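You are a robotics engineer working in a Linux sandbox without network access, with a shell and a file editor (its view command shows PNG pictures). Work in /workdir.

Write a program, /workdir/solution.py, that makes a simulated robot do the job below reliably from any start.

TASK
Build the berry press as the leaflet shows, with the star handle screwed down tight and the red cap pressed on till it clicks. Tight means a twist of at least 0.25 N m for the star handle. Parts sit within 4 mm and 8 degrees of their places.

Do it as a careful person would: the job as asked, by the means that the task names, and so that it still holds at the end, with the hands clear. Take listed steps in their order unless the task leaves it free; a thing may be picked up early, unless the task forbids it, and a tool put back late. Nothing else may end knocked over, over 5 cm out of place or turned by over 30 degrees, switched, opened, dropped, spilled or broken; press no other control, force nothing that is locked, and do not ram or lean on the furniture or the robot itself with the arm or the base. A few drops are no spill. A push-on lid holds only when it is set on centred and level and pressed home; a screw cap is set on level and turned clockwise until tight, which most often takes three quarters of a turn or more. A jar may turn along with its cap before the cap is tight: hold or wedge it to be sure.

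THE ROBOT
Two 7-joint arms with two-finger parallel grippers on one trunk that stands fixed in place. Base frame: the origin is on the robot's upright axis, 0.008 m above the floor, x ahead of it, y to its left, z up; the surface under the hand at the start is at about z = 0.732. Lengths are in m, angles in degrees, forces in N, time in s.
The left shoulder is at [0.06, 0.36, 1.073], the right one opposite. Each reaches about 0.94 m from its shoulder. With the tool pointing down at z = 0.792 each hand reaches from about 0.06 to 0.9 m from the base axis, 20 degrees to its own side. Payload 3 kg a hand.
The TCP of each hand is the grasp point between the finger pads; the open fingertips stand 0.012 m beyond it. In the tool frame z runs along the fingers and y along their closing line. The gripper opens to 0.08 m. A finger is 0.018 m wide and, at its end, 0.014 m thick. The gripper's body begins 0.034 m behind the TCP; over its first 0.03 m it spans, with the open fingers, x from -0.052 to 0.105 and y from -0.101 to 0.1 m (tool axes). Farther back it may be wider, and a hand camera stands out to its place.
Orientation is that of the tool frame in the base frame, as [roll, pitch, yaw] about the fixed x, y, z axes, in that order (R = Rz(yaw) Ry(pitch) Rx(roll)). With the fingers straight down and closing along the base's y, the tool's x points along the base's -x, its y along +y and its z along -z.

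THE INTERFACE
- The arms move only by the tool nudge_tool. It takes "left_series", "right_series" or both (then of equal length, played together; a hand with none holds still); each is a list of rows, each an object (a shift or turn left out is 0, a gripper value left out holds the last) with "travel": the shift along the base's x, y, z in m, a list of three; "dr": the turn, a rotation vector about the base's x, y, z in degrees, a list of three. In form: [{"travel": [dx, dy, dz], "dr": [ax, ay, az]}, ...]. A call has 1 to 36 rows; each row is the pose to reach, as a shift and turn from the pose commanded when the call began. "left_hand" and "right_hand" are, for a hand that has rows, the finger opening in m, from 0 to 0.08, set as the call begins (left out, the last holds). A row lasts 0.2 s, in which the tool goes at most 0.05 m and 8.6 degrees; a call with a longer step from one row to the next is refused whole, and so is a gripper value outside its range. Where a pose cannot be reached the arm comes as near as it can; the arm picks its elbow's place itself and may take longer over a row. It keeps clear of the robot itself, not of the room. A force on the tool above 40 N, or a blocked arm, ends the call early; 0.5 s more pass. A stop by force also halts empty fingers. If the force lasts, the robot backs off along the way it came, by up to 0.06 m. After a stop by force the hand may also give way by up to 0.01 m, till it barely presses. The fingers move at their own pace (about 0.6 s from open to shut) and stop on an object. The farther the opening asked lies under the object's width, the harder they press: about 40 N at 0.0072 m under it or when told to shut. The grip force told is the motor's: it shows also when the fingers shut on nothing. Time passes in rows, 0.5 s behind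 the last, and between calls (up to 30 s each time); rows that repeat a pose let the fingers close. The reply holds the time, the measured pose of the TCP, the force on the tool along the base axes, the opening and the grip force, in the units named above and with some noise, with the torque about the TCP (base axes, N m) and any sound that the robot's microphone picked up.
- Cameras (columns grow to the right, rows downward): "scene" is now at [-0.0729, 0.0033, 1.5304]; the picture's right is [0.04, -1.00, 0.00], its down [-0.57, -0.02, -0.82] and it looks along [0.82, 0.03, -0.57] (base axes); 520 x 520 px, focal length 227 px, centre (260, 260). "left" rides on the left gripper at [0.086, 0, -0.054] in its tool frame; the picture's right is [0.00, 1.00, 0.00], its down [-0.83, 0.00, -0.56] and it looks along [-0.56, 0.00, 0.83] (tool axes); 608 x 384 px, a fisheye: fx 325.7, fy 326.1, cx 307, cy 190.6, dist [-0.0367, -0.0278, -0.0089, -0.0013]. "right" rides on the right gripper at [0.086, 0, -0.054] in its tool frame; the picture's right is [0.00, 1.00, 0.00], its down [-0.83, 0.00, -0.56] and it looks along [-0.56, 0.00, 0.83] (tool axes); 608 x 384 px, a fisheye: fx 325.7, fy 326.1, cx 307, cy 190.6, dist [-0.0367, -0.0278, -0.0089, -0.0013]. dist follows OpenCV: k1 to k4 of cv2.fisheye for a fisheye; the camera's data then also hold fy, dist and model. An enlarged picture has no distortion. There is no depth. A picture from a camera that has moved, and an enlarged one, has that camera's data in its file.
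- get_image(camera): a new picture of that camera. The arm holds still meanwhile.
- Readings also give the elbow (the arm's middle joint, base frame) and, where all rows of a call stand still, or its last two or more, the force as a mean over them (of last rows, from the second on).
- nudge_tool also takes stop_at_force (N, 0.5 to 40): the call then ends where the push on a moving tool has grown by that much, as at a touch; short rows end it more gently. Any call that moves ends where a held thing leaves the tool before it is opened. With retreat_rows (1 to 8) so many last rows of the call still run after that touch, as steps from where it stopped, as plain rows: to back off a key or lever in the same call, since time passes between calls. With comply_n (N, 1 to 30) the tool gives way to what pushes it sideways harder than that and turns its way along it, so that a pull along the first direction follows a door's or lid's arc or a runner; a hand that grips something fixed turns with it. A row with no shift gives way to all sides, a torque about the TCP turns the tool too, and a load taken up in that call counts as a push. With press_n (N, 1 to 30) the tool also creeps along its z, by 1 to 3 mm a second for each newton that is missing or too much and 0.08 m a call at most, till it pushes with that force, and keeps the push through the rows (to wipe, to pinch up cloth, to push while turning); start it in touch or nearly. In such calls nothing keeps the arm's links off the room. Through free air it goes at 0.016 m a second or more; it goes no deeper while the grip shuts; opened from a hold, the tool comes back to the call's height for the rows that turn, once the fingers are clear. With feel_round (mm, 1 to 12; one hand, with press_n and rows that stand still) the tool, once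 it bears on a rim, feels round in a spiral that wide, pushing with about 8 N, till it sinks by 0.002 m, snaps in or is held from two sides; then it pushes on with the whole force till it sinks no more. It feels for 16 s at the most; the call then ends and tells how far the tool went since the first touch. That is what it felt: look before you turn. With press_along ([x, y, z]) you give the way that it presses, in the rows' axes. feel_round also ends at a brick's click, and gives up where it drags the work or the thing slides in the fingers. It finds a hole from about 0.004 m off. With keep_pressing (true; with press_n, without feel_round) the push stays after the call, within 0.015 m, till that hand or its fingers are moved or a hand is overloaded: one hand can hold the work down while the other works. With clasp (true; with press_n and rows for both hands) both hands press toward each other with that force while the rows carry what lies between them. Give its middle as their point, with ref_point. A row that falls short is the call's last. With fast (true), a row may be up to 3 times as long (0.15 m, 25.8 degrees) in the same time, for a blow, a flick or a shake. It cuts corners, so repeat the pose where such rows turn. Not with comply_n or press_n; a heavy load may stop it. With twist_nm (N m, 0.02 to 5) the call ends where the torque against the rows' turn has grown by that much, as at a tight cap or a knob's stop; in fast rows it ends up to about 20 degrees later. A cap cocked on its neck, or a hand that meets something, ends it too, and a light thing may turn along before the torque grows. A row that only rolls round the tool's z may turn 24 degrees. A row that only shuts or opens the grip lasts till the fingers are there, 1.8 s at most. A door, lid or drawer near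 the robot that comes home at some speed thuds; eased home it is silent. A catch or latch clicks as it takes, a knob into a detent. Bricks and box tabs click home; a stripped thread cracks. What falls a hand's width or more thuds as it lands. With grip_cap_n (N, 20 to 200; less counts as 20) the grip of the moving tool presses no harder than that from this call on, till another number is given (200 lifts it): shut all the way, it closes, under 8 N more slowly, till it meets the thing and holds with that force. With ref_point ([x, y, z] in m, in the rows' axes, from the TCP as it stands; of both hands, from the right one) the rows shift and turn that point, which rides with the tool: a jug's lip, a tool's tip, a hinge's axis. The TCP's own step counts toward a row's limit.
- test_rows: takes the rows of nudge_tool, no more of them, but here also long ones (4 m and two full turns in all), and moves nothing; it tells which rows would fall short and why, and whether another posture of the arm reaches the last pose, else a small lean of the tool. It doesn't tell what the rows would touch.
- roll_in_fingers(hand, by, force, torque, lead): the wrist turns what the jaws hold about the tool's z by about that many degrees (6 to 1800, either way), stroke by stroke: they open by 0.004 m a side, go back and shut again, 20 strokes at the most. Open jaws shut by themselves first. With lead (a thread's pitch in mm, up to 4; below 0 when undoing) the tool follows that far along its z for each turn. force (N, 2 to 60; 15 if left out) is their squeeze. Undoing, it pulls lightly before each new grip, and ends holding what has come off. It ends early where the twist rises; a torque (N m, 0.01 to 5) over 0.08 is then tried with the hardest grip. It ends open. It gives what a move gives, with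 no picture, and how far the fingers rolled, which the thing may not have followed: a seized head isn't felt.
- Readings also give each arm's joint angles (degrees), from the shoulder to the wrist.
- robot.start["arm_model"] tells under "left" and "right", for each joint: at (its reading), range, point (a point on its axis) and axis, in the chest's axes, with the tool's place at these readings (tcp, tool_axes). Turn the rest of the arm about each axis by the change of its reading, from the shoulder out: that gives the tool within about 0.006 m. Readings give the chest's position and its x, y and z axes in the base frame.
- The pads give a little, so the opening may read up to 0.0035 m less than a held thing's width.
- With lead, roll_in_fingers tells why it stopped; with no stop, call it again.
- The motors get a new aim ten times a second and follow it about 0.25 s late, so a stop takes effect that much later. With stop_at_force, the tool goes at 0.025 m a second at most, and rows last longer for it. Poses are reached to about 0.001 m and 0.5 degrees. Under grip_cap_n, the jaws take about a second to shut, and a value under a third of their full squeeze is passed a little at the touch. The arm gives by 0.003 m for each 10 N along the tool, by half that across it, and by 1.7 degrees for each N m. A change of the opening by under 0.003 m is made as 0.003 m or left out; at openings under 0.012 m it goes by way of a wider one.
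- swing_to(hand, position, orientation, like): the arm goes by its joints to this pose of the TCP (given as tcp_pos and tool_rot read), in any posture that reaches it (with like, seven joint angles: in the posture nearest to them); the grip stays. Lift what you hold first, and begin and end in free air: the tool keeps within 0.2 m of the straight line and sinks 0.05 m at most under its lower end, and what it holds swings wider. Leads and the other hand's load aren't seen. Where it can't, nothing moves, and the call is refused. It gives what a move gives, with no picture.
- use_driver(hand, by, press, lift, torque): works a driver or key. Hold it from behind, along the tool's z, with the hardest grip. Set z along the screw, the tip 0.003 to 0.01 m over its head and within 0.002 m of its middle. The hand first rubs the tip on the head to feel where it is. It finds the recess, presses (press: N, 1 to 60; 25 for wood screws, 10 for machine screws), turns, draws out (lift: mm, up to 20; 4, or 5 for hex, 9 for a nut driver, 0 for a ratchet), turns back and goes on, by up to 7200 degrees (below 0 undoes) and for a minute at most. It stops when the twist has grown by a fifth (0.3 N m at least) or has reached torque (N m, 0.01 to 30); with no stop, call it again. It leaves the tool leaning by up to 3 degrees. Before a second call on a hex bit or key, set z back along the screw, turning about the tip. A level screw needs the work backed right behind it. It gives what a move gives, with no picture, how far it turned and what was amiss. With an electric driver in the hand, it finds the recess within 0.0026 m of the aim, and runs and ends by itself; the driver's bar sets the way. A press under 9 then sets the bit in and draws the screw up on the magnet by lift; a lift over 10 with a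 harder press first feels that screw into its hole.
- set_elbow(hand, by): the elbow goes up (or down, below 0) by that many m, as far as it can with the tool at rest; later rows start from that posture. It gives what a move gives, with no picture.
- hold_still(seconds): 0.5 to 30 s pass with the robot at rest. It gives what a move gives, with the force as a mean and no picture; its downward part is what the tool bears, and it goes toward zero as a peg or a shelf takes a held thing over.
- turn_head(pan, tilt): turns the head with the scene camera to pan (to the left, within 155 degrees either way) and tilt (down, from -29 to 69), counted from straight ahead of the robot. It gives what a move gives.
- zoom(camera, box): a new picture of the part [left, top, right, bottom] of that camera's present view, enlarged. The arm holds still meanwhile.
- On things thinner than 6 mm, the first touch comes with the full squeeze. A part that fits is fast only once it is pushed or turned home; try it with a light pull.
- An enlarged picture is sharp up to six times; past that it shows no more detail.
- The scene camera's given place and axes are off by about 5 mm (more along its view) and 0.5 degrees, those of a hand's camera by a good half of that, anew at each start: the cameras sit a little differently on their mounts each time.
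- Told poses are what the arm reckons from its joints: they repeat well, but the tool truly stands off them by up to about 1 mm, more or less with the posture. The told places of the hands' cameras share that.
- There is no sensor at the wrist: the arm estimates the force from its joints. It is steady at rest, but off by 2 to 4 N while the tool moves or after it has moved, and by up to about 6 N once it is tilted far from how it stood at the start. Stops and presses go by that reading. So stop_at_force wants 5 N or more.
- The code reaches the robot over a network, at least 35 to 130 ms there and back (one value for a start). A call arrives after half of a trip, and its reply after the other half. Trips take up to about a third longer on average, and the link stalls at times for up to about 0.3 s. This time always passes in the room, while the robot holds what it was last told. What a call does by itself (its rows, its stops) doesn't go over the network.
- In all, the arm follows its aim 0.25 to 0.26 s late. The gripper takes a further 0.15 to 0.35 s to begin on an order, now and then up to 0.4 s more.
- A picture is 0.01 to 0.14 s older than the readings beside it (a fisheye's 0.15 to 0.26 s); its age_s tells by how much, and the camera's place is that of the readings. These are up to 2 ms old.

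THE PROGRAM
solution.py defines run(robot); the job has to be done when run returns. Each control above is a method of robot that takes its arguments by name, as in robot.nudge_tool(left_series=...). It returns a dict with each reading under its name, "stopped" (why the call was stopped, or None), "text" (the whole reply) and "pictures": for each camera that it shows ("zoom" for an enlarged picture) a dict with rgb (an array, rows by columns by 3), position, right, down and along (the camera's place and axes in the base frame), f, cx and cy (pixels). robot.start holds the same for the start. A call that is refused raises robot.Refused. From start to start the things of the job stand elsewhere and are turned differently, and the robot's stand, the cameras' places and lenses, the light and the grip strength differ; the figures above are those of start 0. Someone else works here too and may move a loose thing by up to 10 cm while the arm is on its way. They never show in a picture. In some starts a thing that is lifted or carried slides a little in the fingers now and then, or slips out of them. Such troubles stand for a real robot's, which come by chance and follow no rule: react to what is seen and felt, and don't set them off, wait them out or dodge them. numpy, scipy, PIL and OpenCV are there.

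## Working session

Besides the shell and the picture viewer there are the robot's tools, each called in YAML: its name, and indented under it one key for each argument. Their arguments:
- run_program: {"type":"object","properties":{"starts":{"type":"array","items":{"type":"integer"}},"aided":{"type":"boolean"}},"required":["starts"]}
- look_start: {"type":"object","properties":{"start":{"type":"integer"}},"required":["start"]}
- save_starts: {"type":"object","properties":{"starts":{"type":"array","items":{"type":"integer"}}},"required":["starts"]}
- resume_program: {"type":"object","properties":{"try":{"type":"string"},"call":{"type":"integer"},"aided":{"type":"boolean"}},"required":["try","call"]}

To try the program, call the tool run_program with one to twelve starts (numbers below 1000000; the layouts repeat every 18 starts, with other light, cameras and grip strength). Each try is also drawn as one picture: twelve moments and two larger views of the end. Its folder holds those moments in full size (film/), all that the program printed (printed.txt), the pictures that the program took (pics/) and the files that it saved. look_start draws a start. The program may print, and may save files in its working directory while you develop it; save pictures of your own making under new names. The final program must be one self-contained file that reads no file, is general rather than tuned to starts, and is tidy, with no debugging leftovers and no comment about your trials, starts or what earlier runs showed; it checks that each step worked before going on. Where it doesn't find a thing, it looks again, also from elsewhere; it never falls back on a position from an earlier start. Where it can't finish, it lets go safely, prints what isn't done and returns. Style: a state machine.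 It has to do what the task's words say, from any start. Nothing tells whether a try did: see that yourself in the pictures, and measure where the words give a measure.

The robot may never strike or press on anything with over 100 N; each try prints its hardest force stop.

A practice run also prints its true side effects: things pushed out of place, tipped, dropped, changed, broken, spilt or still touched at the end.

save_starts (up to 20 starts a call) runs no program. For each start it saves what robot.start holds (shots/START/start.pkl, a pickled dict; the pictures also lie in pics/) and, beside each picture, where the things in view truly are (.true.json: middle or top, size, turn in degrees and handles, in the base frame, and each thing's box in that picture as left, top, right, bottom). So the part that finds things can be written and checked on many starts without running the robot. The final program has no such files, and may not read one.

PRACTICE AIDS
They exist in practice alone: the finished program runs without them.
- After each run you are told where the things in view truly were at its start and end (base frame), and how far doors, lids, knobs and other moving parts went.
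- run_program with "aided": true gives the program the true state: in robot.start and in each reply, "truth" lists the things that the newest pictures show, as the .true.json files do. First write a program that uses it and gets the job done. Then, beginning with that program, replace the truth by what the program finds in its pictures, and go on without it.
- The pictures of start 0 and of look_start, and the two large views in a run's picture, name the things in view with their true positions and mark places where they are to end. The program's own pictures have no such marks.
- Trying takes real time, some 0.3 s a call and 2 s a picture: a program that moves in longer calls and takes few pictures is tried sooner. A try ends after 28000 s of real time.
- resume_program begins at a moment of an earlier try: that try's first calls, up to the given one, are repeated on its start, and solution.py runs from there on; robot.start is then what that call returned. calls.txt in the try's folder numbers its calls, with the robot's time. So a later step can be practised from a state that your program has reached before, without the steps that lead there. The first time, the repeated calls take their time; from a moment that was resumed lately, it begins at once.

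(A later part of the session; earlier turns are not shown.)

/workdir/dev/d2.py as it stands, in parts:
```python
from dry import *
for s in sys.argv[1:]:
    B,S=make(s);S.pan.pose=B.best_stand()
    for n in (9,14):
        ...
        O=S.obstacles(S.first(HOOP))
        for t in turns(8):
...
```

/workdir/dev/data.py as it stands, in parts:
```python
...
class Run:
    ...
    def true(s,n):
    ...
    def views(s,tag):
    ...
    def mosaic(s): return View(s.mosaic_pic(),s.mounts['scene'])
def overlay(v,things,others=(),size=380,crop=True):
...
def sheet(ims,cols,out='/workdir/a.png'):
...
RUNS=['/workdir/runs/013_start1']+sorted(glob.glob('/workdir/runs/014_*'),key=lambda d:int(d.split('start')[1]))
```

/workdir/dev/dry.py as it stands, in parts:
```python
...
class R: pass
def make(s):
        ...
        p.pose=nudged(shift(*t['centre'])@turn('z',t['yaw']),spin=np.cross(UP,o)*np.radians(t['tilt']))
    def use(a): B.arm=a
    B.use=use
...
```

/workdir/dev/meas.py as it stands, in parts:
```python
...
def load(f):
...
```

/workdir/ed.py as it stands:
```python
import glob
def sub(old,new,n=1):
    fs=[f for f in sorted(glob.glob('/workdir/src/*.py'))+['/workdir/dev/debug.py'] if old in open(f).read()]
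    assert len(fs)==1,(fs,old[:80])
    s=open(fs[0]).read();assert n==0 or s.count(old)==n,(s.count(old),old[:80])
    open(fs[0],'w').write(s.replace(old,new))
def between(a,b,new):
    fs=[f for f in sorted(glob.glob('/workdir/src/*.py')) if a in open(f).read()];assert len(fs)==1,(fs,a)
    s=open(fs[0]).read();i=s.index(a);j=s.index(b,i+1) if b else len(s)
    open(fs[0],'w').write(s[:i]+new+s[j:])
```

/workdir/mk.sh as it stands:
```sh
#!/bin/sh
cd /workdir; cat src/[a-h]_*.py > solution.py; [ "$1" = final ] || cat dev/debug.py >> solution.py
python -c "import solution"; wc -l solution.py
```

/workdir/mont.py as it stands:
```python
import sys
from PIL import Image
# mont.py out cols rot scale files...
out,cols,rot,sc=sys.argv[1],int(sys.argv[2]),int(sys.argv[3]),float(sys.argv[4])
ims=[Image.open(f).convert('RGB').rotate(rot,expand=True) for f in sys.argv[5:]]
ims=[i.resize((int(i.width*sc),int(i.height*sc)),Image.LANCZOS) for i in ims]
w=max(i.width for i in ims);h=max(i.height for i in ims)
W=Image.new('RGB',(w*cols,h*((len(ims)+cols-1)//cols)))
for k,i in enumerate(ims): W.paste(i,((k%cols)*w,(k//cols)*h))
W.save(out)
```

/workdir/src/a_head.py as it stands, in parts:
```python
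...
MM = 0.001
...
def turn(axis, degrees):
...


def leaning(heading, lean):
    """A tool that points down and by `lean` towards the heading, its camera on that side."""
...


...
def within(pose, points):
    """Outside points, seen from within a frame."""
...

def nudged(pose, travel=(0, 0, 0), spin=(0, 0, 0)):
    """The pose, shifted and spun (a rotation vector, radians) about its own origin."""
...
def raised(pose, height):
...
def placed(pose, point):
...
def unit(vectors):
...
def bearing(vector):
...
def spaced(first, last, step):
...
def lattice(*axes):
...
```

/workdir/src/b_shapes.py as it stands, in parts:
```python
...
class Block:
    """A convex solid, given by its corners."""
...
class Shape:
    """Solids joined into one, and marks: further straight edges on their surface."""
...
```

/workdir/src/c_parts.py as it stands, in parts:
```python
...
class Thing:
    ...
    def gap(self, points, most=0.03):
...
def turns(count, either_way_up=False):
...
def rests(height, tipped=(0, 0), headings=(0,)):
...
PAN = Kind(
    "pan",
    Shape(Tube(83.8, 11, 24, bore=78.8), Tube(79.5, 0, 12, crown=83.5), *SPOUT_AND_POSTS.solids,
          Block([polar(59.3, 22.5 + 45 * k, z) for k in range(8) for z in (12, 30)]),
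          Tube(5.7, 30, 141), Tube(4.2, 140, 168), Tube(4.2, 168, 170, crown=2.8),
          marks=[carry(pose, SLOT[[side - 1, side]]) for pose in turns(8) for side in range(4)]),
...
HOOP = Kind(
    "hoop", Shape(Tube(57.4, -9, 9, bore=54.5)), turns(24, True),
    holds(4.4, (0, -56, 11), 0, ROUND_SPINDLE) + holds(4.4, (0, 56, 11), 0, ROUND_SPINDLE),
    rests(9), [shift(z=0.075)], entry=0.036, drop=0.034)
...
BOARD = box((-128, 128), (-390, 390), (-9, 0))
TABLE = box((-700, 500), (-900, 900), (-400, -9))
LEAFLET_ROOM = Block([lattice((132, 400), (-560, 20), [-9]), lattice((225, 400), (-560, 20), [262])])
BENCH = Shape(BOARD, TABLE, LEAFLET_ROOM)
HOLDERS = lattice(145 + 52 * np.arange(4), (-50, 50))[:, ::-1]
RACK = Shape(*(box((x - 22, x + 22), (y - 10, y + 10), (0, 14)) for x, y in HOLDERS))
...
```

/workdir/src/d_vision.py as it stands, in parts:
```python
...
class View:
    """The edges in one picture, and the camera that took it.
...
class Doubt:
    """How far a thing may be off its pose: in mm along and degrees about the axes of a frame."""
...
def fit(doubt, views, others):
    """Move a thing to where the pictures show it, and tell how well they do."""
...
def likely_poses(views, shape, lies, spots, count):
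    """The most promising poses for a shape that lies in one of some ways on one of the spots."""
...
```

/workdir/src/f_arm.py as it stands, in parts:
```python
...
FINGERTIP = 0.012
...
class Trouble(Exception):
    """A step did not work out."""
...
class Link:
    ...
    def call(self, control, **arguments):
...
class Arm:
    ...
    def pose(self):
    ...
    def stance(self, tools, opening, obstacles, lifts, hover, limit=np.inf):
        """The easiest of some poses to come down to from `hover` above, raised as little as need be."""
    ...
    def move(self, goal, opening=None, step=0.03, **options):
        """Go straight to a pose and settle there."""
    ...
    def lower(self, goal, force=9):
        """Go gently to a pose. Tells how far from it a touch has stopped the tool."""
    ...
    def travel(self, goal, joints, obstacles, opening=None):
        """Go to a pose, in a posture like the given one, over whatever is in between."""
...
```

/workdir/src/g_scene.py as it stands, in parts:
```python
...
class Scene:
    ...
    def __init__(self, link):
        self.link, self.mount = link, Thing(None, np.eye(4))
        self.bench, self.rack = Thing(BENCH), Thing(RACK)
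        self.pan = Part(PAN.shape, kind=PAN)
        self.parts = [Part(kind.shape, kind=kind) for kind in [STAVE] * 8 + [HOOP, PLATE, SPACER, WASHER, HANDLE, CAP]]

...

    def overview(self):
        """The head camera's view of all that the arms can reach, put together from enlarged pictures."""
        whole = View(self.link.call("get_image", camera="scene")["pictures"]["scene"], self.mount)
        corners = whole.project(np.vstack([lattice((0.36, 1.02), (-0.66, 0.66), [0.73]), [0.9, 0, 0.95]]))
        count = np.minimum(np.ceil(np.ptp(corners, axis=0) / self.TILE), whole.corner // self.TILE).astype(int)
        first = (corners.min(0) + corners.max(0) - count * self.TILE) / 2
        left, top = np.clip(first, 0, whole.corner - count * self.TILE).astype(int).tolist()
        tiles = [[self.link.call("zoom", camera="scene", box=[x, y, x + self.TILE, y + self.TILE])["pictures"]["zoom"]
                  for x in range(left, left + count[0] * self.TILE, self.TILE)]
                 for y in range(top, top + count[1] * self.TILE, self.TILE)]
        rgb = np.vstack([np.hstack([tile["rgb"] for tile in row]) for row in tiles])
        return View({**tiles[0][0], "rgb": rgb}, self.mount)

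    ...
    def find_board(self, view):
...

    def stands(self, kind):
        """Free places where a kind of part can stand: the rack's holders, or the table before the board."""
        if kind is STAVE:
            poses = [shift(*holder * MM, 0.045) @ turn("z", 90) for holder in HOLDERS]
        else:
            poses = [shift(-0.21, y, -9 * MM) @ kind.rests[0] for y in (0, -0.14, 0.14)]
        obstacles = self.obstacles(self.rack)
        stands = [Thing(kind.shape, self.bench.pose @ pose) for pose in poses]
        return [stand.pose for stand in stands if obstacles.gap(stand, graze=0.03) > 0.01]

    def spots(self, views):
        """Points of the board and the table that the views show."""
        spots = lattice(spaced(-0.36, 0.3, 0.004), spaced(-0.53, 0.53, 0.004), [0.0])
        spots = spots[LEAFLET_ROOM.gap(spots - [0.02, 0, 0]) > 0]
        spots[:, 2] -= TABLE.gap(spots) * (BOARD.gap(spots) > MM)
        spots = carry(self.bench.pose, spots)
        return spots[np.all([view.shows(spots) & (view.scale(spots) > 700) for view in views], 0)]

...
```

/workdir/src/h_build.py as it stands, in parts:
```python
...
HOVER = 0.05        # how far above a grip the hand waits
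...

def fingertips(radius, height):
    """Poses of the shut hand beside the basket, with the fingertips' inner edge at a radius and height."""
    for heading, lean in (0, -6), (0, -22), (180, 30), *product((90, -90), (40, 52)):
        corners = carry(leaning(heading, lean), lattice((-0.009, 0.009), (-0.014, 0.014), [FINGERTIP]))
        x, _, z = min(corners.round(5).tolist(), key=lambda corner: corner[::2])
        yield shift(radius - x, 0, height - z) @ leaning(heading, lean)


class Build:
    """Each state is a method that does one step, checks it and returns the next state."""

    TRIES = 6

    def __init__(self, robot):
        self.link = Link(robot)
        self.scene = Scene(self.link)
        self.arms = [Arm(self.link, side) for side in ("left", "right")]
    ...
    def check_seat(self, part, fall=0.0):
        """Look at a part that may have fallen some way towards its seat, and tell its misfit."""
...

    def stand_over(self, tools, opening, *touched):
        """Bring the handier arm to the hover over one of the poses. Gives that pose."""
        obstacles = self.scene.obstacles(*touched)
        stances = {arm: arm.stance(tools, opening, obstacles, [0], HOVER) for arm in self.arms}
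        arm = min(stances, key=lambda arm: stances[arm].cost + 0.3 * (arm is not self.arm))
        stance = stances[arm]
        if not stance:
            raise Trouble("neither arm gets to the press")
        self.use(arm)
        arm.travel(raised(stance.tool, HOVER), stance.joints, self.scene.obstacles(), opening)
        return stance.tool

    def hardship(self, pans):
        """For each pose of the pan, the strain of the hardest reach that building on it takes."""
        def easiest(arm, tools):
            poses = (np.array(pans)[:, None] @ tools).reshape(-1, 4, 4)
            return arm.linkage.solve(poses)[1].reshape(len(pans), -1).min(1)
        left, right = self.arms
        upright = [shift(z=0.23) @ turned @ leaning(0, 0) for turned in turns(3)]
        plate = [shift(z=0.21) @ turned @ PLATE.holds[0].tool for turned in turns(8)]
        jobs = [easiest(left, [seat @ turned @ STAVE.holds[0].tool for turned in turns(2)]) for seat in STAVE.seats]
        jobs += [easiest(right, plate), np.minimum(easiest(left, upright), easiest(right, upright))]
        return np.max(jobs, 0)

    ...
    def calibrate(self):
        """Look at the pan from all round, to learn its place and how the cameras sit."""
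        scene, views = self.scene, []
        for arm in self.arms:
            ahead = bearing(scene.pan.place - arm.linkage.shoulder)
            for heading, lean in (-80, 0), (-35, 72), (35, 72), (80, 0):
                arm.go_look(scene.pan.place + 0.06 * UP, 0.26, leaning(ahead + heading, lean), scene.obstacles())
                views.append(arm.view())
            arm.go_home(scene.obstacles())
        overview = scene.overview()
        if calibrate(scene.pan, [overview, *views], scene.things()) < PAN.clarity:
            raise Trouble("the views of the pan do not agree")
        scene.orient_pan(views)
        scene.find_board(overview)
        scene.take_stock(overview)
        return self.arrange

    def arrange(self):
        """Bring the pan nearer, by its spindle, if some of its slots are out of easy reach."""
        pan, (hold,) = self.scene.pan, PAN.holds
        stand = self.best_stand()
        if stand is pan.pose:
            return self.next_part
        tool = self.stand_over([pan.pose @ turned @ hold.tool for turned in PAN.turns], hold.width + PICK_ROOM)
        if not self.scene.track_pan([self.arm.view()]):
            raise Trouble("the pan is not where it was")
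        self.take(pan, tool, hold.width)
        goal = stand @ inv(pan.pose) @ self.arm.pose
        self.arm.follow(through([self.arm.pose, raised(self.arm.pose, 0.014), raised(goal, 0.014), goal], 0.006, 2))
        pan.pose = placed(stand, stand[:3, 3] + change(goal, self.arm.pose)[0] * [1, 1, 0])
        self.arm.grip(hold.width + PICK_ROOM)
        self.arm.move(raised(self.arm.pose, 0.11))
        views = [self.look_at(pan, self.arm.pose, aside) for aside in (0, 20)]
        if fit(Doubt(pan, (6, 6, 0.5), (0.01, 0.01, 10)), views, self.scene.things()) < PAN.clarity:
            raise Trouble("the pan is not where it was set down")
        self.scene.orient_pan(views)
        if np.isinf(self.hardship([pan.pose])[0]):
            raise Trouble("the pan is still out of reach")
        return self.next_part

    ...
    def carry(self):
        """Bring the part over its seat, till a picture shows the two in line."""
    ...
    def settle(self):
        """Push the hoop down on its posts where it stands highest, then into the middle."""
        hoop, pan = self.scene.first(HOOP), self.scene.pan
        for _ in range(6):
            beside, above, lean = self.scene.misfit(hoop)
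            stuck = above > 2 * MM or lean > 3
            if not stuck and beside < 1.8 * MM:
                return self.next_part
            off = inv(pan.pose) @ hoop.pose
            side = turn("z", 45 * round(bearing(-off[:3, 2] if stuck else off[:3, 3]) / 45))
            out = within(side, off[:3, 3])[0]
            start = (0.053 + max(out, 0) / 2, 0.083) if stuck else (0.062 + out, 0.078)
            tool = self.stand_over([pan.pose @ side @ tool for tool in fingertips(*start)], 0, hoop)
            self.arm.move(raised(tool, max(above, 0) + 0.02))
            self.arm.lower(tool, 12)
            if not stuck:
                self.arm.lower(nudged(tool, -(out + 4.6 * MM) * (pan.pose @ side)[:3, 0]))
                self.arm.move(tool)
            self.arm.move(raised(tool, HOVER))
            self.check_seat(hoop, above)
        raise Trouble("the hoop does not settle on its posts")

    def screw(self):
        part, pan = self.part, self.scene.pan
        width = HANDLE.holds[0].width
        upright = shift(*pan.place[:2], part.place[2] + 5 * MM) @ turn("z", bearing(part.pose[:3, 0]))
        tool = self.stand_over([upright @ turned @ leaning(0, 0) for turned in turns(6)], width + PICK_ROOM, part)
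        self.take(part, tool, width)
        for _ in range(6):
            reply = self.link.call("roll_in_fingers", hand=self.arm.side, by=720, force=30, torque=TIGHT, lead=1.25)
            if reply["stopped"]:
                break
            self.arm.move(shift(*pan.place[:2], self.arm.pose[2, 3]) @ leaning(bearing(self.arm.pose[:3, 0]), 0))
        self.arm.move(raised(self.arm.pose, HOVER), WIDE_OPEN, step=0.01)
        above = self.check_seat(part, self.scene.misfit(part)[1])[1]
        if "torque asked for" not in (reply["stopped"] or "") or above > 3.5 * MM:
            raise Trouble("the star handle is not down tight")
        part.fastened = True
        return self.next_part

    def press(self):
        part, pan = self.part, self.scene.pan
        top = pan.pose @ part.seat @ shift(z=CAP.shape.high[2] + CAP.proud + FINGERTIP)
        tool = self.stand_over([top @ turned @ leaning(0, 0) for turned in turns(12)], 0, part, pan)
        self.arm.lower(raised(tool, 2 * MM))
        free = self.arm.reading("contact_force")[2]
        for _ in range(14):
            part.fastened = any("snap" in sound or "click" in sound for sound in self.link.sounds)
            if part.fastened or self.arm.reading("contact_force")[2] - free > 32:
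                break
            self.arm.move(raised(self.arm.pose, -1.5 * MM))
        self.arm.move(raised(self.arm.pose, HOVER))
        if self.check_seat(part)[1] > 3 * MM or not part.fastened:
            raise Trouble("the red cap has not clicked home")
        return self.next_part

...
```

```bash
cd /workdir && python - <<'E'
from ed import *
sub("*product((90, -90), (40, 52)):","*product((102, -102, 120, -120), (30, 50)):")
E
cd dev; python d2.py 1 0
```

```text
1 9 -86 [1.6 1.1 1.3 inf inf inf inf 0.7 0.8 inf inf] [  2.4   2.1   1.9   0.8  -5.    0.8 -42.1   5.    6.5   5.  -27. ]
1 9 -41 [inf inf inf inf inf inf inf 3.  1.7 inf inf] [  2.4   2.1   1.9   0.8  -5.    0.8 -23.2   5.    6.5   2.2 -58.2]
1 9 4 [inf inf inf inf inf inf inf inf inf inf inf] [ -2.9 -25.6 -13.4 -10.9 -17.9  -9.6 -11.9 -10.5 -30.5 -11.8 -23.4]
1 9 49 [1.2 inf inf inf inf inf inf inf inf 1.  0.8] [  2.4   2.1   1.9   0.8 -54.4   0.8  -5.    2.2 -56.5   5.    6.5]
1 9 94 [0.6 0.7 0.8 inf inf inf inf 1.8 inf inf 2.5] [ 2.4  2.1  1.9  0.8 -5.   0.8 -5.   5.   6.5  5.   6.5]
1 9 139 [0.5 0.6 2.7 inf inf inf inf 0.6 0.6 0.6 1.2] [ 2.4  2.1  1.9  0.8 -5.   0.8 -5.   5.   6.5  5.   6.5]
1 9 -176 [0.5 0.6 0.8 inf inf inf inf 1.2 1.8 0.5 0.6] [ 2.4  2.1  1.9  0.8 -5.   0.8 -5.   5.   6.5  5.   6.5]
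1 9 -131 [0.7 0.6 0.7 inf inf inf inf 0.6 1.  0.8 0.9] [ 2.4  2.1  1.9  0.8 -5.   0.8 -5.   5.   6.5  5.   6.5]
1 14 -86 [inf 0.8 1.  inf inf inf inf 0.6 0.8 inf inf] [  0.7  11.3   8.   -2.1  -6.4  -2.1 -46.2  11.3  10.5  11.3 -28.6]
1 14 -41 [inf inf inf inf inf inf inf inf 1.8 inf inf] [  1.4   5.9   7.9  -1.1  -6.4  -2.7 -32.2  11.3   8.9  -6.1 -67. ]
1 14 4 [inf inf inf inf inf inf inf inf inf inf inf] [-14.9 -37.6 -24.  -23.  -29.9 -18.5 -19.4 -21.4 -42.6 -23.9 -33.2]
1 14 49 [inf inf inf inf inf inf inf inf inf 0.8 0.8] [  1.4  11.3   8.   -2.7 -62.1  -1.1  -6.4  -4.3 -56.9  11.3  10.5]
1 14 94 [inf 0.4 0.6 inf inf inf inf 1.5 inf inf 2.5] [ 0.7 11.3  8.  -2.1 -6.4 -2.1 -6.4 11.3 10.5 11.3 10.5]
1 14 139 [inf 0.4 1.9 inf inf inf inf 0.4 0.5 0.5 1.2] [ 1.4 11.3  8.  -1.1 -6.4 -2.7 -6.4 11.3 10.5 11.3 10.5]
1 14 -176 [0.5 0.4 0.6 inf inf inf inf 0.8 1.5 0.4 0.5] [ 3.6 11.3  8.  -2.5 -6.4 -2.5 -6.4 11.3 10.5 11.3 10.5]
1 14 -131 [inf 0.4 0.5 inf inf inf inf 0.5 0.9 0.6 0.7] [ 1.4 11.3  8.  -2.7 -6.4 -1.1 -6.4 11.3 10.5 11.3 10.5]
0 9 -84 [0.5 0.6 0.7 inf inf inf inf 0.7 0.8 0.8 inf] [  2.4   2.1   1.9   0.8  -5.    0.8 -41.6   5.    6.5   5.  -25.7]
0 9 -39 [0.7 1.1 1.7 inf inf inf inf 0.8 0.8 inf inf] [  2.4   2.1   1.9   0.8  -5.    0.8 -22.7   5.    6.5   3.1 -58.2]
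0 9 6 [inf inf inf inf inf inf inf inf inf inf inf] [ -1.6 -24.3 -12.1  -9.6 -16.6  -8.3 -11.   -9.3 -29.2 -10.5 -22.5]
0 9 51 [0.6 0.8 0.9 inf inf inf inf inf inf 1.  1. ] [  2.4   2.1   1.9   0.8 -53.4   0.8  -5.    3.1 -56.    5.    6.5]
0 9 96 [0.5 0.6 0.8 inf inf inf inf 0.6 1.  0.6 0.7] [ 2.4  2.1  1.9  0.8 -5.   0.8 -5.   5.   6.5  5.   6.5]
0 9 141 [0.5 0.7 0.7 inf inf inf inf 0.6 0.7 0.6 1.1] [ 2.4  2.1  1.9  0.8 -5.   0.8 -5.   5.   6.5  5.   6.5]
0 9 -174 [0.5 0.7 0.8 inf inf inf inf 0.5 0.6 0.5 0.6] [ 2.4  2.1  1.9  0.8 -5.   0.8 -5.   5.   6.5  5.   6.5]
0 9 -129 [0.5 0.7 0.7 inf inf inf inf 0.7 1.6 0.5 0.6] [ 2.4  2.1  1.9  0.8 -5.   0.8 -5.   5.   6.5  5.   6.5]
0 14 -84 [inf 0.4 0.5 inf inf inf inf 0.6 0.7 0.6 inf] [  0.7  11.3   8.   -2.1  -6.4  -2.1 -45.4  11.3  10.5  11.3 -27.3]
0 14 -39 [inf 1.  1.9 inf inf inf inf 0.7 0.7 inf inf] [  1.4   7.2   8.   -1.1  -6.4  -2.7 -30.9  11.3  10.2  -4.8 -65.9]
0 14 6 [inf inf inf inf inf inf inf inf inf inf inf] [-13.6 -36.3 -22.8 -21.7 -28.6 -17.7 -18.6 -20.2 -41.3 -22.6 -32.3]
0 14 51 [inf 0.6 0.7 inf inf inf inf inf inf 0.8 0.9] [  1.4  11.3   8.   -2.7 -60.8  -1.1  -6.4  -3.4 -56.5  11.3  10.5]
0 14 96 [inf 0.4 0.6 inf inf inf inf 0.4 0.9 0.5 0.7] [ 0.7 11.3  8.  -2.1 -6.4 -2.1 -6.4 11.3 10.5 11.3 10.5]
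0 14 141 [inf 0.4 0.5 inf inf inf inf 0.4 0.6 0.5 1. ] [ 1.4 11.3  8.  -1.1 -6.4 -2.7 -6.4 11.3 10.5 11.3 10.5]
0 14 -174 [0.4 0.4 0.6 inf inf inf inf 0.3 0.5 0.3 0.5] [ 3.6 11.3  8.  -2.5 -6.4 -2.5 -6.4 11.3 10.5 11.3 10.5]
0 14 -129 [inf 0.4 0.5 inf inf inf inf 0.5 1.7 0.4 0.5] [ 1.4 11.3  8.  -2.7 -6.4 -1.1 -6.4 11.3 10.5 11.3 10.5]
```

```bash
cd /workdir/dev && cat > d3.py <<'E'
from dry import *
import os
for s in range(54):
    B,S=make(s)
    for f in glob.glob(f'/workdir/shots/{s}/pics/*.true.json'):
        L=[t for t in json.load(open(f))['things'] if 'leaflet' in t['name']]
        if L:
            t=L[0];print(s,s%18,(within(S.bench.pose,t['centre'])*1000).round(),round(t['yaw']+90-bearing(S.bench.pose[:3,0])),t['size'],t['tilt'],t['foot_top_z']);break
E
python d3.py | sort -k2,2n -s | awk '!s[$2]++'; cd ..; python mont.py a.png 2 0 1.5 shots/12/pics/000_scene.png shots/0/pics/000_scene.png
```

```text
0 0 [ 263. -273.  124.] 6 [0.42, 0.193, 0.265] 0 [0.732, 0.998]
20 2 [ 274. -313.  124.] 6 [0.42, 0.193, 0.265] 0 [0.739, 1.005]
3 3 [ 271. -253.  123.] -1 [0.42, 0.193, 0.265] 0 [0.733, 0.998]
5 5 [ 262. -300.  124.] 1 [0.42, 0.193, 0.265] 0 [0.732, 0.997]
42 6 [ 251. -285.  124.] 1 [0.42, 0.193, 0.265] 0 [0.738, 1.004]
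10 10 [ 278. -243.  124.] -1 [0.42, 0.193, 0.265] 0 [0.73, 0.996]
14 14 [ 266. -246.  123.] 1 [0.42, 0.193, 0.265] 0 [0.746, 1.011]
35 17 [ 265. -269.  124.] 0 [0.42, 0.193, 0.265] 0 [0.743, 1.008]
```

View /workdir/a.png

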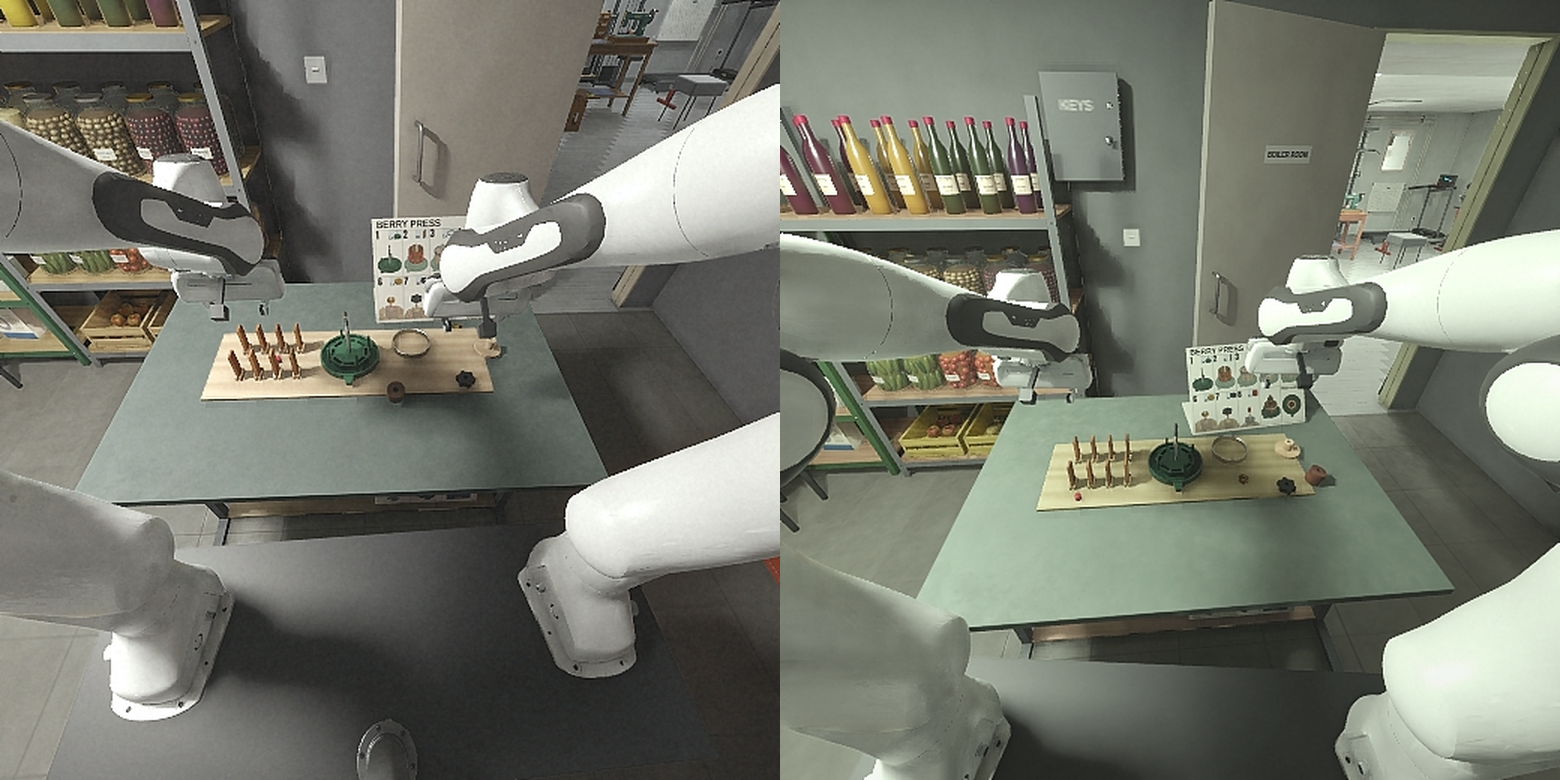

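```bash
cd /workdir/dev && cat > t10.py <<'E'
from data import *
cal=pickle.load(open('/workdir/dev/cal.pkl','rb'));ims=[]
top=float(sys.argv[1])
L=Shape(Block([lattice((-96,96),(-210,210),[0]),lattice((top,top+3),(-210,210),[265])]))
for d in RUNS:
    r=Run(d)
    for k,m in cal[d][1].items(): r.mounts[k].pose=m
    v=r.mosaic();w=r.views('scene')[0];w.hand=None
    spots=carry(r.board,lattice(spaced(.21,.34,.004),spaced(-.38,-.18,.004),[-.009]))
    lies=rests(0,headings=bearing(r.board[:3,0])+np.arange(-12,13))
    T=[Thing(L,p) for p in likely_poses([w,v],L,lies,spots,2)];q=[fit(Doubt(t,(4,4,.2),(.01,.01,1)),[w,v],[]) for t in T];t=T[np.argmax(q)]
    x=r.T.get('leaflet');print(d[-7:],np.round(q,2),(within(r.board,t.place)*1000).round(),round(bearing(t.pose[:3,0])-bearing(r.board[:3,0])),x and (((t.place-x['centre'])[:2]*1000).round(),round(bearing(t.pose[:3,0])-90-x['yaw'],1)))
    if len(ims)<6: ims+=[overlay(v,[t],size=500),overlay(w,[t],size=500)]
sheet(ims[::2]+ims[1::2],3)
E
python t10.py -2
```

```text
_start1 [0.72 0.72] [ 291. -217.   -9.] 0 (array([7., 2.]), np.float64(0.8))
_start2 [0.43 0.53] [ 331. -307.   -9.] 6 (array([54., -2.]), np.float64(-0.6))
_start4 [0.51 0.37] [ 266. -303.   -9.] 0 (array([1., 3.]), np.float64(2.1))
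_start5 [0.56 0.51] [ 261. -298.   -9.] 1 (array([-1.,  2.]), np.float64(-0.4))
_start6 [0.65 0.56] [ 301. -286.   -9.] 0 (array([53., -4.]), np.float64(-0.9))
_start7 [0.64 0.48] [ 284. -272.   -9.] 0 (array([5., 3.]), np.float64(-0.0))
_start8 [0.55 0.44] [ 321. -308.   -9.] -2 (array([56., -6.]), np.float64(-1.3))
_start9 [0.74 0.51] [ 288. -274.   -9.] 0 (array([ 3., -0.]), np.float64(0.1))
start10 [0.62 0.43] [ 336. -242.   -9.] -1 (array([56., -2.]), np.float64(-0.6))
start12 [0.74 0.44] [ 271. -286.   -9.] 2 (array([-0., -1.]), np.float64(-0.1))
start13 [0.76 0.76] [ 292. -197.   -9.] 0 (array([ 6., -1.]), np.float64(0.1))
start14 [0.6  0.57] [ 268. -246.   -9.] 1 (array([2., 0.]), np.float64(0.2))
start47 [0.65 0.56] [ 272. -264.   -9.] 0 (array([12.,  2.]), np.float64(-0.3))
```

View /workdir/a.png

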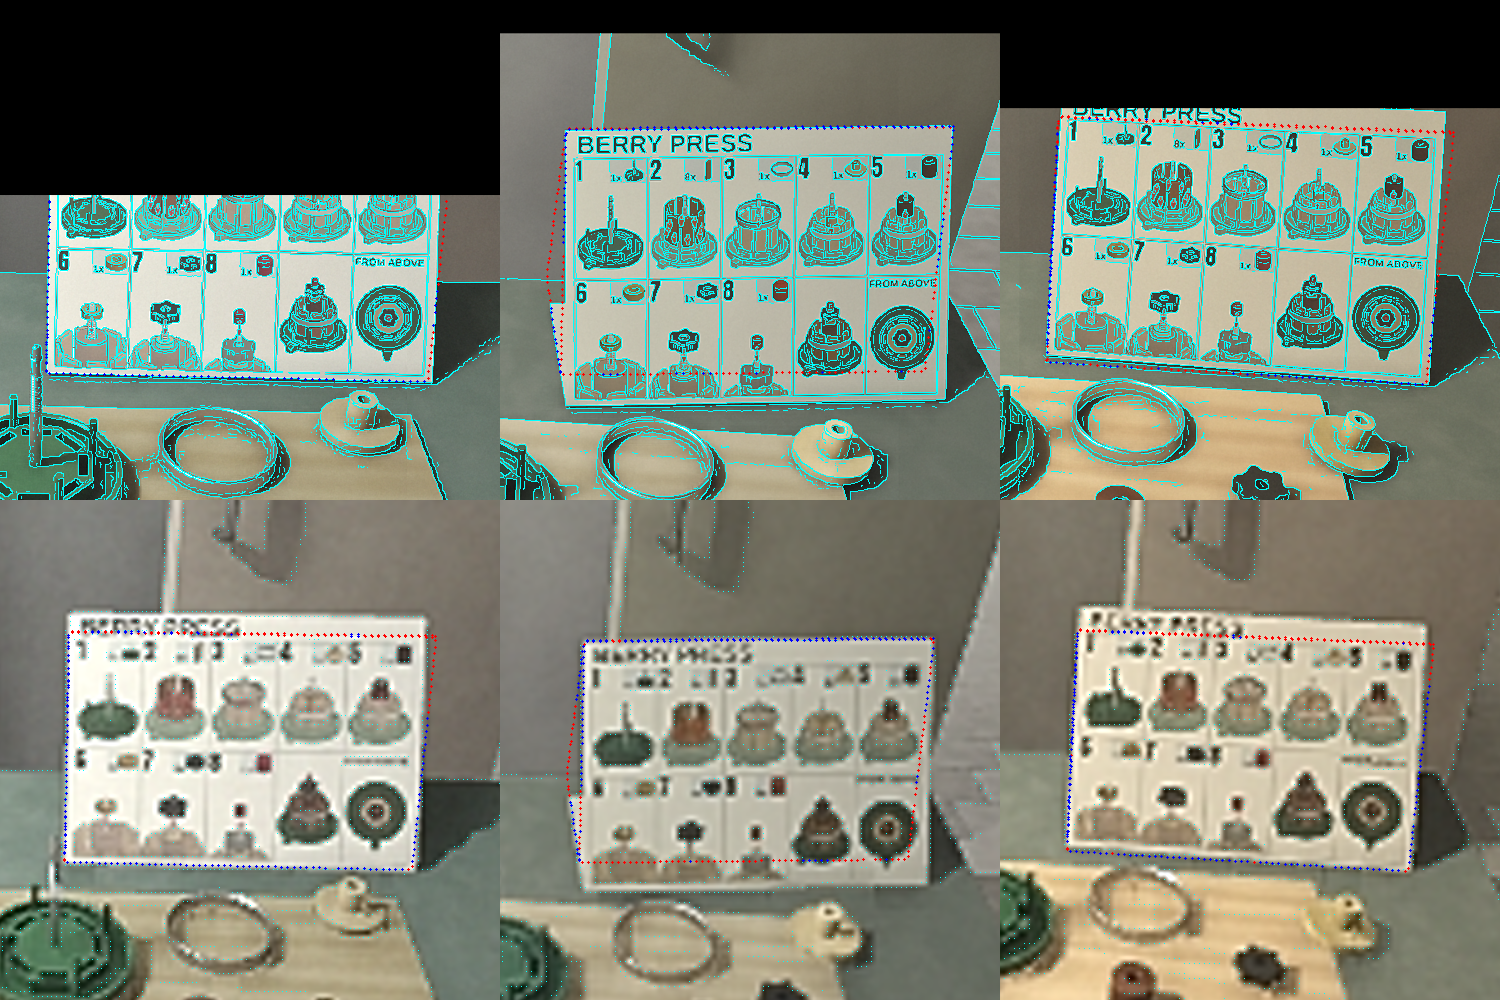

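```bash
cd /workdir/dev && python t10.py 54
```

```text
_start1 [0.72 0.32] [ 286. -218.   -9.] 0 (array([2., 1.]), np.float64(0.6))
_start2 [0.73 0.29] [ 276. -312.   -9.] 6 (array([-2., -1.]), np.float64(-0.2))
_start4 [0.72 0.42] [ 269. -304.   -9.] -1 (array([4., 1.]), np.float64(0.2))
_start5 [0.74 0.37] [ 261. -301.   -9.] 0 (array([-0., -0.]), np.float64(-0.6))
_start6 [0.86 0.37] [ 246. -286.   -9.] 0 (array([-1.,  1.]), np.float64(-0.7))
_start7 [0.67 0.44] [ 284. -273.   -9.] 0 (array([5., 1.]), np.float64(0.0))
_start8 [0.82 0.33] [ 265. -307.   -9.] -1 (array([ 1., -0.]), np.float64(-0.5))
_start9 [0.83 0.43] [ 289. -276.   -9.] -1 (array([ 4., -2.]), np.float64(-1.0))
start10 [0.73 0.35] [ 280. -243.   -9.] -1 (array([-0., -1.]), np.float64(-0.2))
start12 [0.82 0.34] [ 271. -287.   -9.] 1 (array([-0., -2.]), np.float64(-0.6))
start13 [0.77 0.23] [ 295. -200.   -9.] 1 (array([10., -4.]), np.float64(0.4))
start14 [0.74 0.48] [ 268. -246.   -9.] 1 (array([2., 0.]), np.float64(-0.0))
start47 [0.67 0.67] [ 273. -265.   -9.] 0 (array([12.,  1.]), np.float64(-0.6))
```

```bash
cd /workdir && python - <<'E'
from ed import *
between('def fingertips','class Build','''def fingertips(radius, height):
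    """Poses of the shut hand beside the basket, with the fingertips' inner edge at a radius and height."""
    for heading, lean, outward in (0, 0, 6), (0, 0, 22), (180, 0, 30), *product((90, -90), (32, 48), [18]):
        tool = turn("y", outward) @ leaning(heading, lean)
        corners = carry(tool, lattice((-0.009, 0.009), (-0.014, 0.014), [FINGERTIP]))
        edge = corners[corners[:, 0] < corners[:, 0].min() + MM].mean(0)
        yield placed(tool, [radius, 0, height] - edge)


''')
between('            off = inv(pan.pose) @ hoop.pose\n','            self.check_seat(hoop, above)','''            off = (inv(pan.pose) @ hoop.pose)[:3]
            sides = sorted(turns(8), key=lambda side: side[:3, 0] @ (off[:, 2] if stuck else -off[:, 3]))[:3]
            start = (0.053 + max(sides[0][:3, 0] @ off[:, 3], 0), 0.083) if stuck else (0.062 + beside, 0.078)
            tool = self.stand_over([[pan.pose @ side @ tool for tool in fingertips(*start)] for side in sides], 0, hoop)
            self.arm.move(raised(tool, max(above, 0) + 0.02))
            self.arm.lower(tool, 12)
            if not stuck:
                inward = unit((pan.place - tool[:3, 3]) * [1, 1, 0])
                self.arm.lower(nudged(tool, (start[0] - HOOP.shape.high[0]) * inward))
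                self.arm.move(tool)
            self.arm.move(raised(tool, HOVER))
''')
between('    def stand_over(self','    def hardship','''    def stand_over(self, choices, opening, *touched):
        """Hover over the easiest pose of the first choice of poses that an arm gets to. Gives that pose."""
        obstacles = self.scene.obstacles(*touched)
        for tools in choices:
            stances = {arm: arm.stance(tools, opening, obstacles, [0], HOVER) for arm in self.arms}
            arm = min(stances, key=lambda arm: stances[arm].cost + 0.5 * (arm is not self.arm))
            if stances[arm]:
                self.use(arm)
                arm.travel(raised(stances[arm].tool, HOVER), stances[arm].joints, self.scene.obstacles(), opening)
                return stances[arm].tool
        raise Trouble("neither arm gets to the press")

''')
sub("self.stand_over([pan.pose @ turned @ hold.tool for turned in PAN.turns],","self.stand_over([[pan.pose @ turned @ hold.tool for turned in PAN.turns]],")
sub("self.stand_over([upright @ turned @ leaning(0, 0) for turned in turns(6)],","self.stand_over([[upright @ turned @ leaning(0, 0) for turned in turns(6)]],")
sub("self.stand_over([top @ turned @ leaning(0, 0) for turned in turns(12)],","self.stand_over([[top @ turned @ leaning(0, 0) for turned in turns(12)]],")
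between('LEAFLET_ROOM = ','HOLDERS = ','''LEAFLET_CORNERS = np.vstack([lattice((-96, 96), (-210, 210), [0]), lattice((54, 57), (-210, 210), [265])])
LEAFLET = Shape(Block(LEAFLET_CORNERS))
BEHIND_BOARD = Block([lattice((135, 500), (-600, 30), [-9]), lattice((285, 500), (-600, 30), [270])])
''')
sub("self.bench, self.rack = Thing(BENCH), Thing(RACK)","self.bench, self.rack = Thing(Shape(BOARD, TABLE, BEHIND_BOARD)), Thing(RACK)")
sub('''        whole = View(self.link.call("get_image", camera="scene")["pictures"]["scene"], self.mount)
''','''        whole = self.glance()
''')
sub('''    def overview(self):''','''    def glance(self):
        return View(self.link.call("get_image", camera="scene")["pictures"]["scene"], self.mount)

    def overview(self):''')
sub('''    def stands(self''','''    def find_leaflet(self, views):
        """The leaflet stands behind the board. Unless it is found, the arms keep out of all that room."""
        spots = carry(self.bench.pose, lattice(spaced(0.21, 0.36, 0.004), spaced(-0.4, 0, 0.004), [-9 * MM]))
        lies = rests(0, headings=bearing(self.bench.pose[:3, 0]) + np.arange(-12, 13))
        leaflet = Thing(LEAFLET, next(likely_poses(views, LEAFLET, lies, spots, 1)))
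        if fit(Doubt(leaflet, (4, 4, 0.2), (0.01, 0.01, 1)), views, []) > 0.55:
            room = carry(inv(self.bench.pose) @ leaflet.pose, MM * LEAFLET_CORNERS * [1.03, 1.04, 1.03] - [0.01, 0, 0])
            self.bench.shape = Shape(BOARD, TABLE, Block(room / MM))

    def stands(self''')
sub("spots = spots[LEAFLET_ROOM.gap(spots - [0.02, 0, 0]) > 0]","spots = spots[self.bench.shape.gap(spots + [-0.01, 0, MM]) > 0]")
sub('''        scene.find_board(overview)
''','''        scene.find_board(overview)
        scene.find_leaflet([scene.glance(), overview])
''')
s=open('dev/dry.py').read()
s=s.replace("    def use(a)","    S.bench.shape=Shape(BOARD,TABLE,Block(LEAFLET_CORNERS*[1.03,1.04,1.03]+[260,-260,-9]))\n    def use(a)")
open('dev/dry.py','w').write(s)
E
./mk.sh; export OMP_NUM_THREADS=1 OPENBLAS_NUM_THREADS=1; cd dev; python d2.py 1 & python dry.py 12 47 3 0 > o1.txt; wait; cat o1.txt
```

```text
1605 solution.py
1 9 -86 [1.6 1.1 1.3 inf 0.9 inf inf] [ 2.4  2.1  1.9 -2.   4.  -2.   4. ]
1 9 -41 [inf inf inf inf 2.1 inf inf] [ 2.4  2.1  1.9 -2.   4.  -2.   4. ]
1 9 4 [inf inf inf inf inf inf inf] [ 2.4  2.1  1.9 -2.   4.  -2.   4. ]
1 9 49 [1.2 inf inf inf inf inf 1.3] [ 2.4  2.1  1.9 -2.   3.  -2.   4. ]
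1 9 94 [0.6 0.7 0.8 inf inf inf 1.9] [ 2.4  2.1  1.9 -2.   4.  -2.   4. ]
1 9 139 [0.5 0.6 2.7 inf 0.7 inf 1. ] [ 2.4  2.1  1.9 -2.   4.  -2.   4. ]
1 9 -176 [0.5 0.6 0.8 inf 1.1 inf 0.8] [ 2.4  2.1  1.9 -2.   4.  -2.   4. ]
1 9 -131 [0.7 0.6 0.7 inf 0.8 inf 1.8] [ 2.4  2.1  1.9 -2.   4.  -2.   4. ]
1 14 -86 [inf 0.8 1.  inf inf inf inf] [  0.6  11.3   8.  -10.6  -5.5 -10.6  -5.5]
1 14 -41 [inf inf inf inf inf inf inf] [  1.4  11.3   8.   -9.9  -3.9 -10.4  -6.5]
1 14 4 [inf inf inf inf inf inf inf] [ 3.6 11.3  8.  -9.4 -5.9 -9.4 -5.9]
1 14 49 [inf inf inf inf inf inf inf] [  1.4  11.3   8.  -10.4  -6.5  -9.9  -3.9]
1 14 94 [inf 0.4 0.6 inf inf inf inf] [  0.6  11.3   8.  -10.6  -5.5 -10.6  -5.5]
1 14 139 [inf 0.4 1.9 inf inf inf inf] [  1.4  11.3   8.   -9.9  -3.9 -10.4  -6.5]
1 14 -176 [0.5 0.4 0.6 inf inf inf inf] [ 3.6 11.3  8.  -9.4 -5.9 -9.4 -5.9]
1 14 -131 [inf 0.4 0.5 inf inf inf inf] [  1.4  11.3   8.  -10.4  -6.5  -9.9  -3.9]
 12 [0.96 0.96] [0. 0.] 0 1s | l4:0.3/0.7/1 l0:0.4/0.7/1 l4:0.3/1.5/6 l0:0.4/0.7/1 l4:0.7/0.6/1 l4:0.8/1.6/1 l4:1.0/0.5/1 l4:0.9/1.0/6 l2:0.9/0.6/32 poke 0.9 r0:0.3/0.9/34 r0:0.1/0.8/5 FAIL r0:0.2/0.5/9 l3:0.2/0.3/3 poke inf 11
 47 [ inf 0.76] [-111.   25.] -15 1s | l0:0.7/0.8/1 l4:0.6/0.9/6 l4:0.6/1.9/1 l4:0.5/1.1/1 l0:0.8/0.6/1 l4:0.6/1.8/1 l4:0.6/1.0/1 l4:0.6/0.8/6 r0:1.0/0.8/32 poke 2.8 r0:1.0/1.0/34 r0:0.4/0.9/5 r3:0.9/1.1/8 r2:0.2/0.4/9 FAIL poke inf 12
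  3 [0.87 0.87] [0. 0.] 0 1s | l4:0.4/0.7/1 l4:0.4/0.8/6 l4:0.4/1.7/1 l4:0.5/0.7/1 l4:0.6/0.6/1 l4:1.0/1.5/1 l4:0.7/0.6/1 l0:1.1/1.2/1 r0:0.6/0.8/32 poke 1.5 r0:0.4/1.0/34 r0:0.3/1.0/5 r0:0.4/0.9/1 r0:0.2/0.7/9 l3:0.4/0.3/3 poke inf 11
  0 [0.89 0.89] [0. 0.] 0 1s | l0:0.3/0.7/1 l4:0.2/1.2/1 l4:0.3/1.2/1 l0:0.4/0.8/1 l4:0.7/0.7/1 l4:0.4/0.5/1 l4:0.8/0.9/6 l0:1.0/1.3/1 r2:0.4/0.7/32 poke 1.1 r0:0.4/0.8/34 r0:0.2/0.8/5 r0:0.3/0.8/1 r0:0.2/0.5/9 r0:0.9/0.5/3 poke inf 13
```

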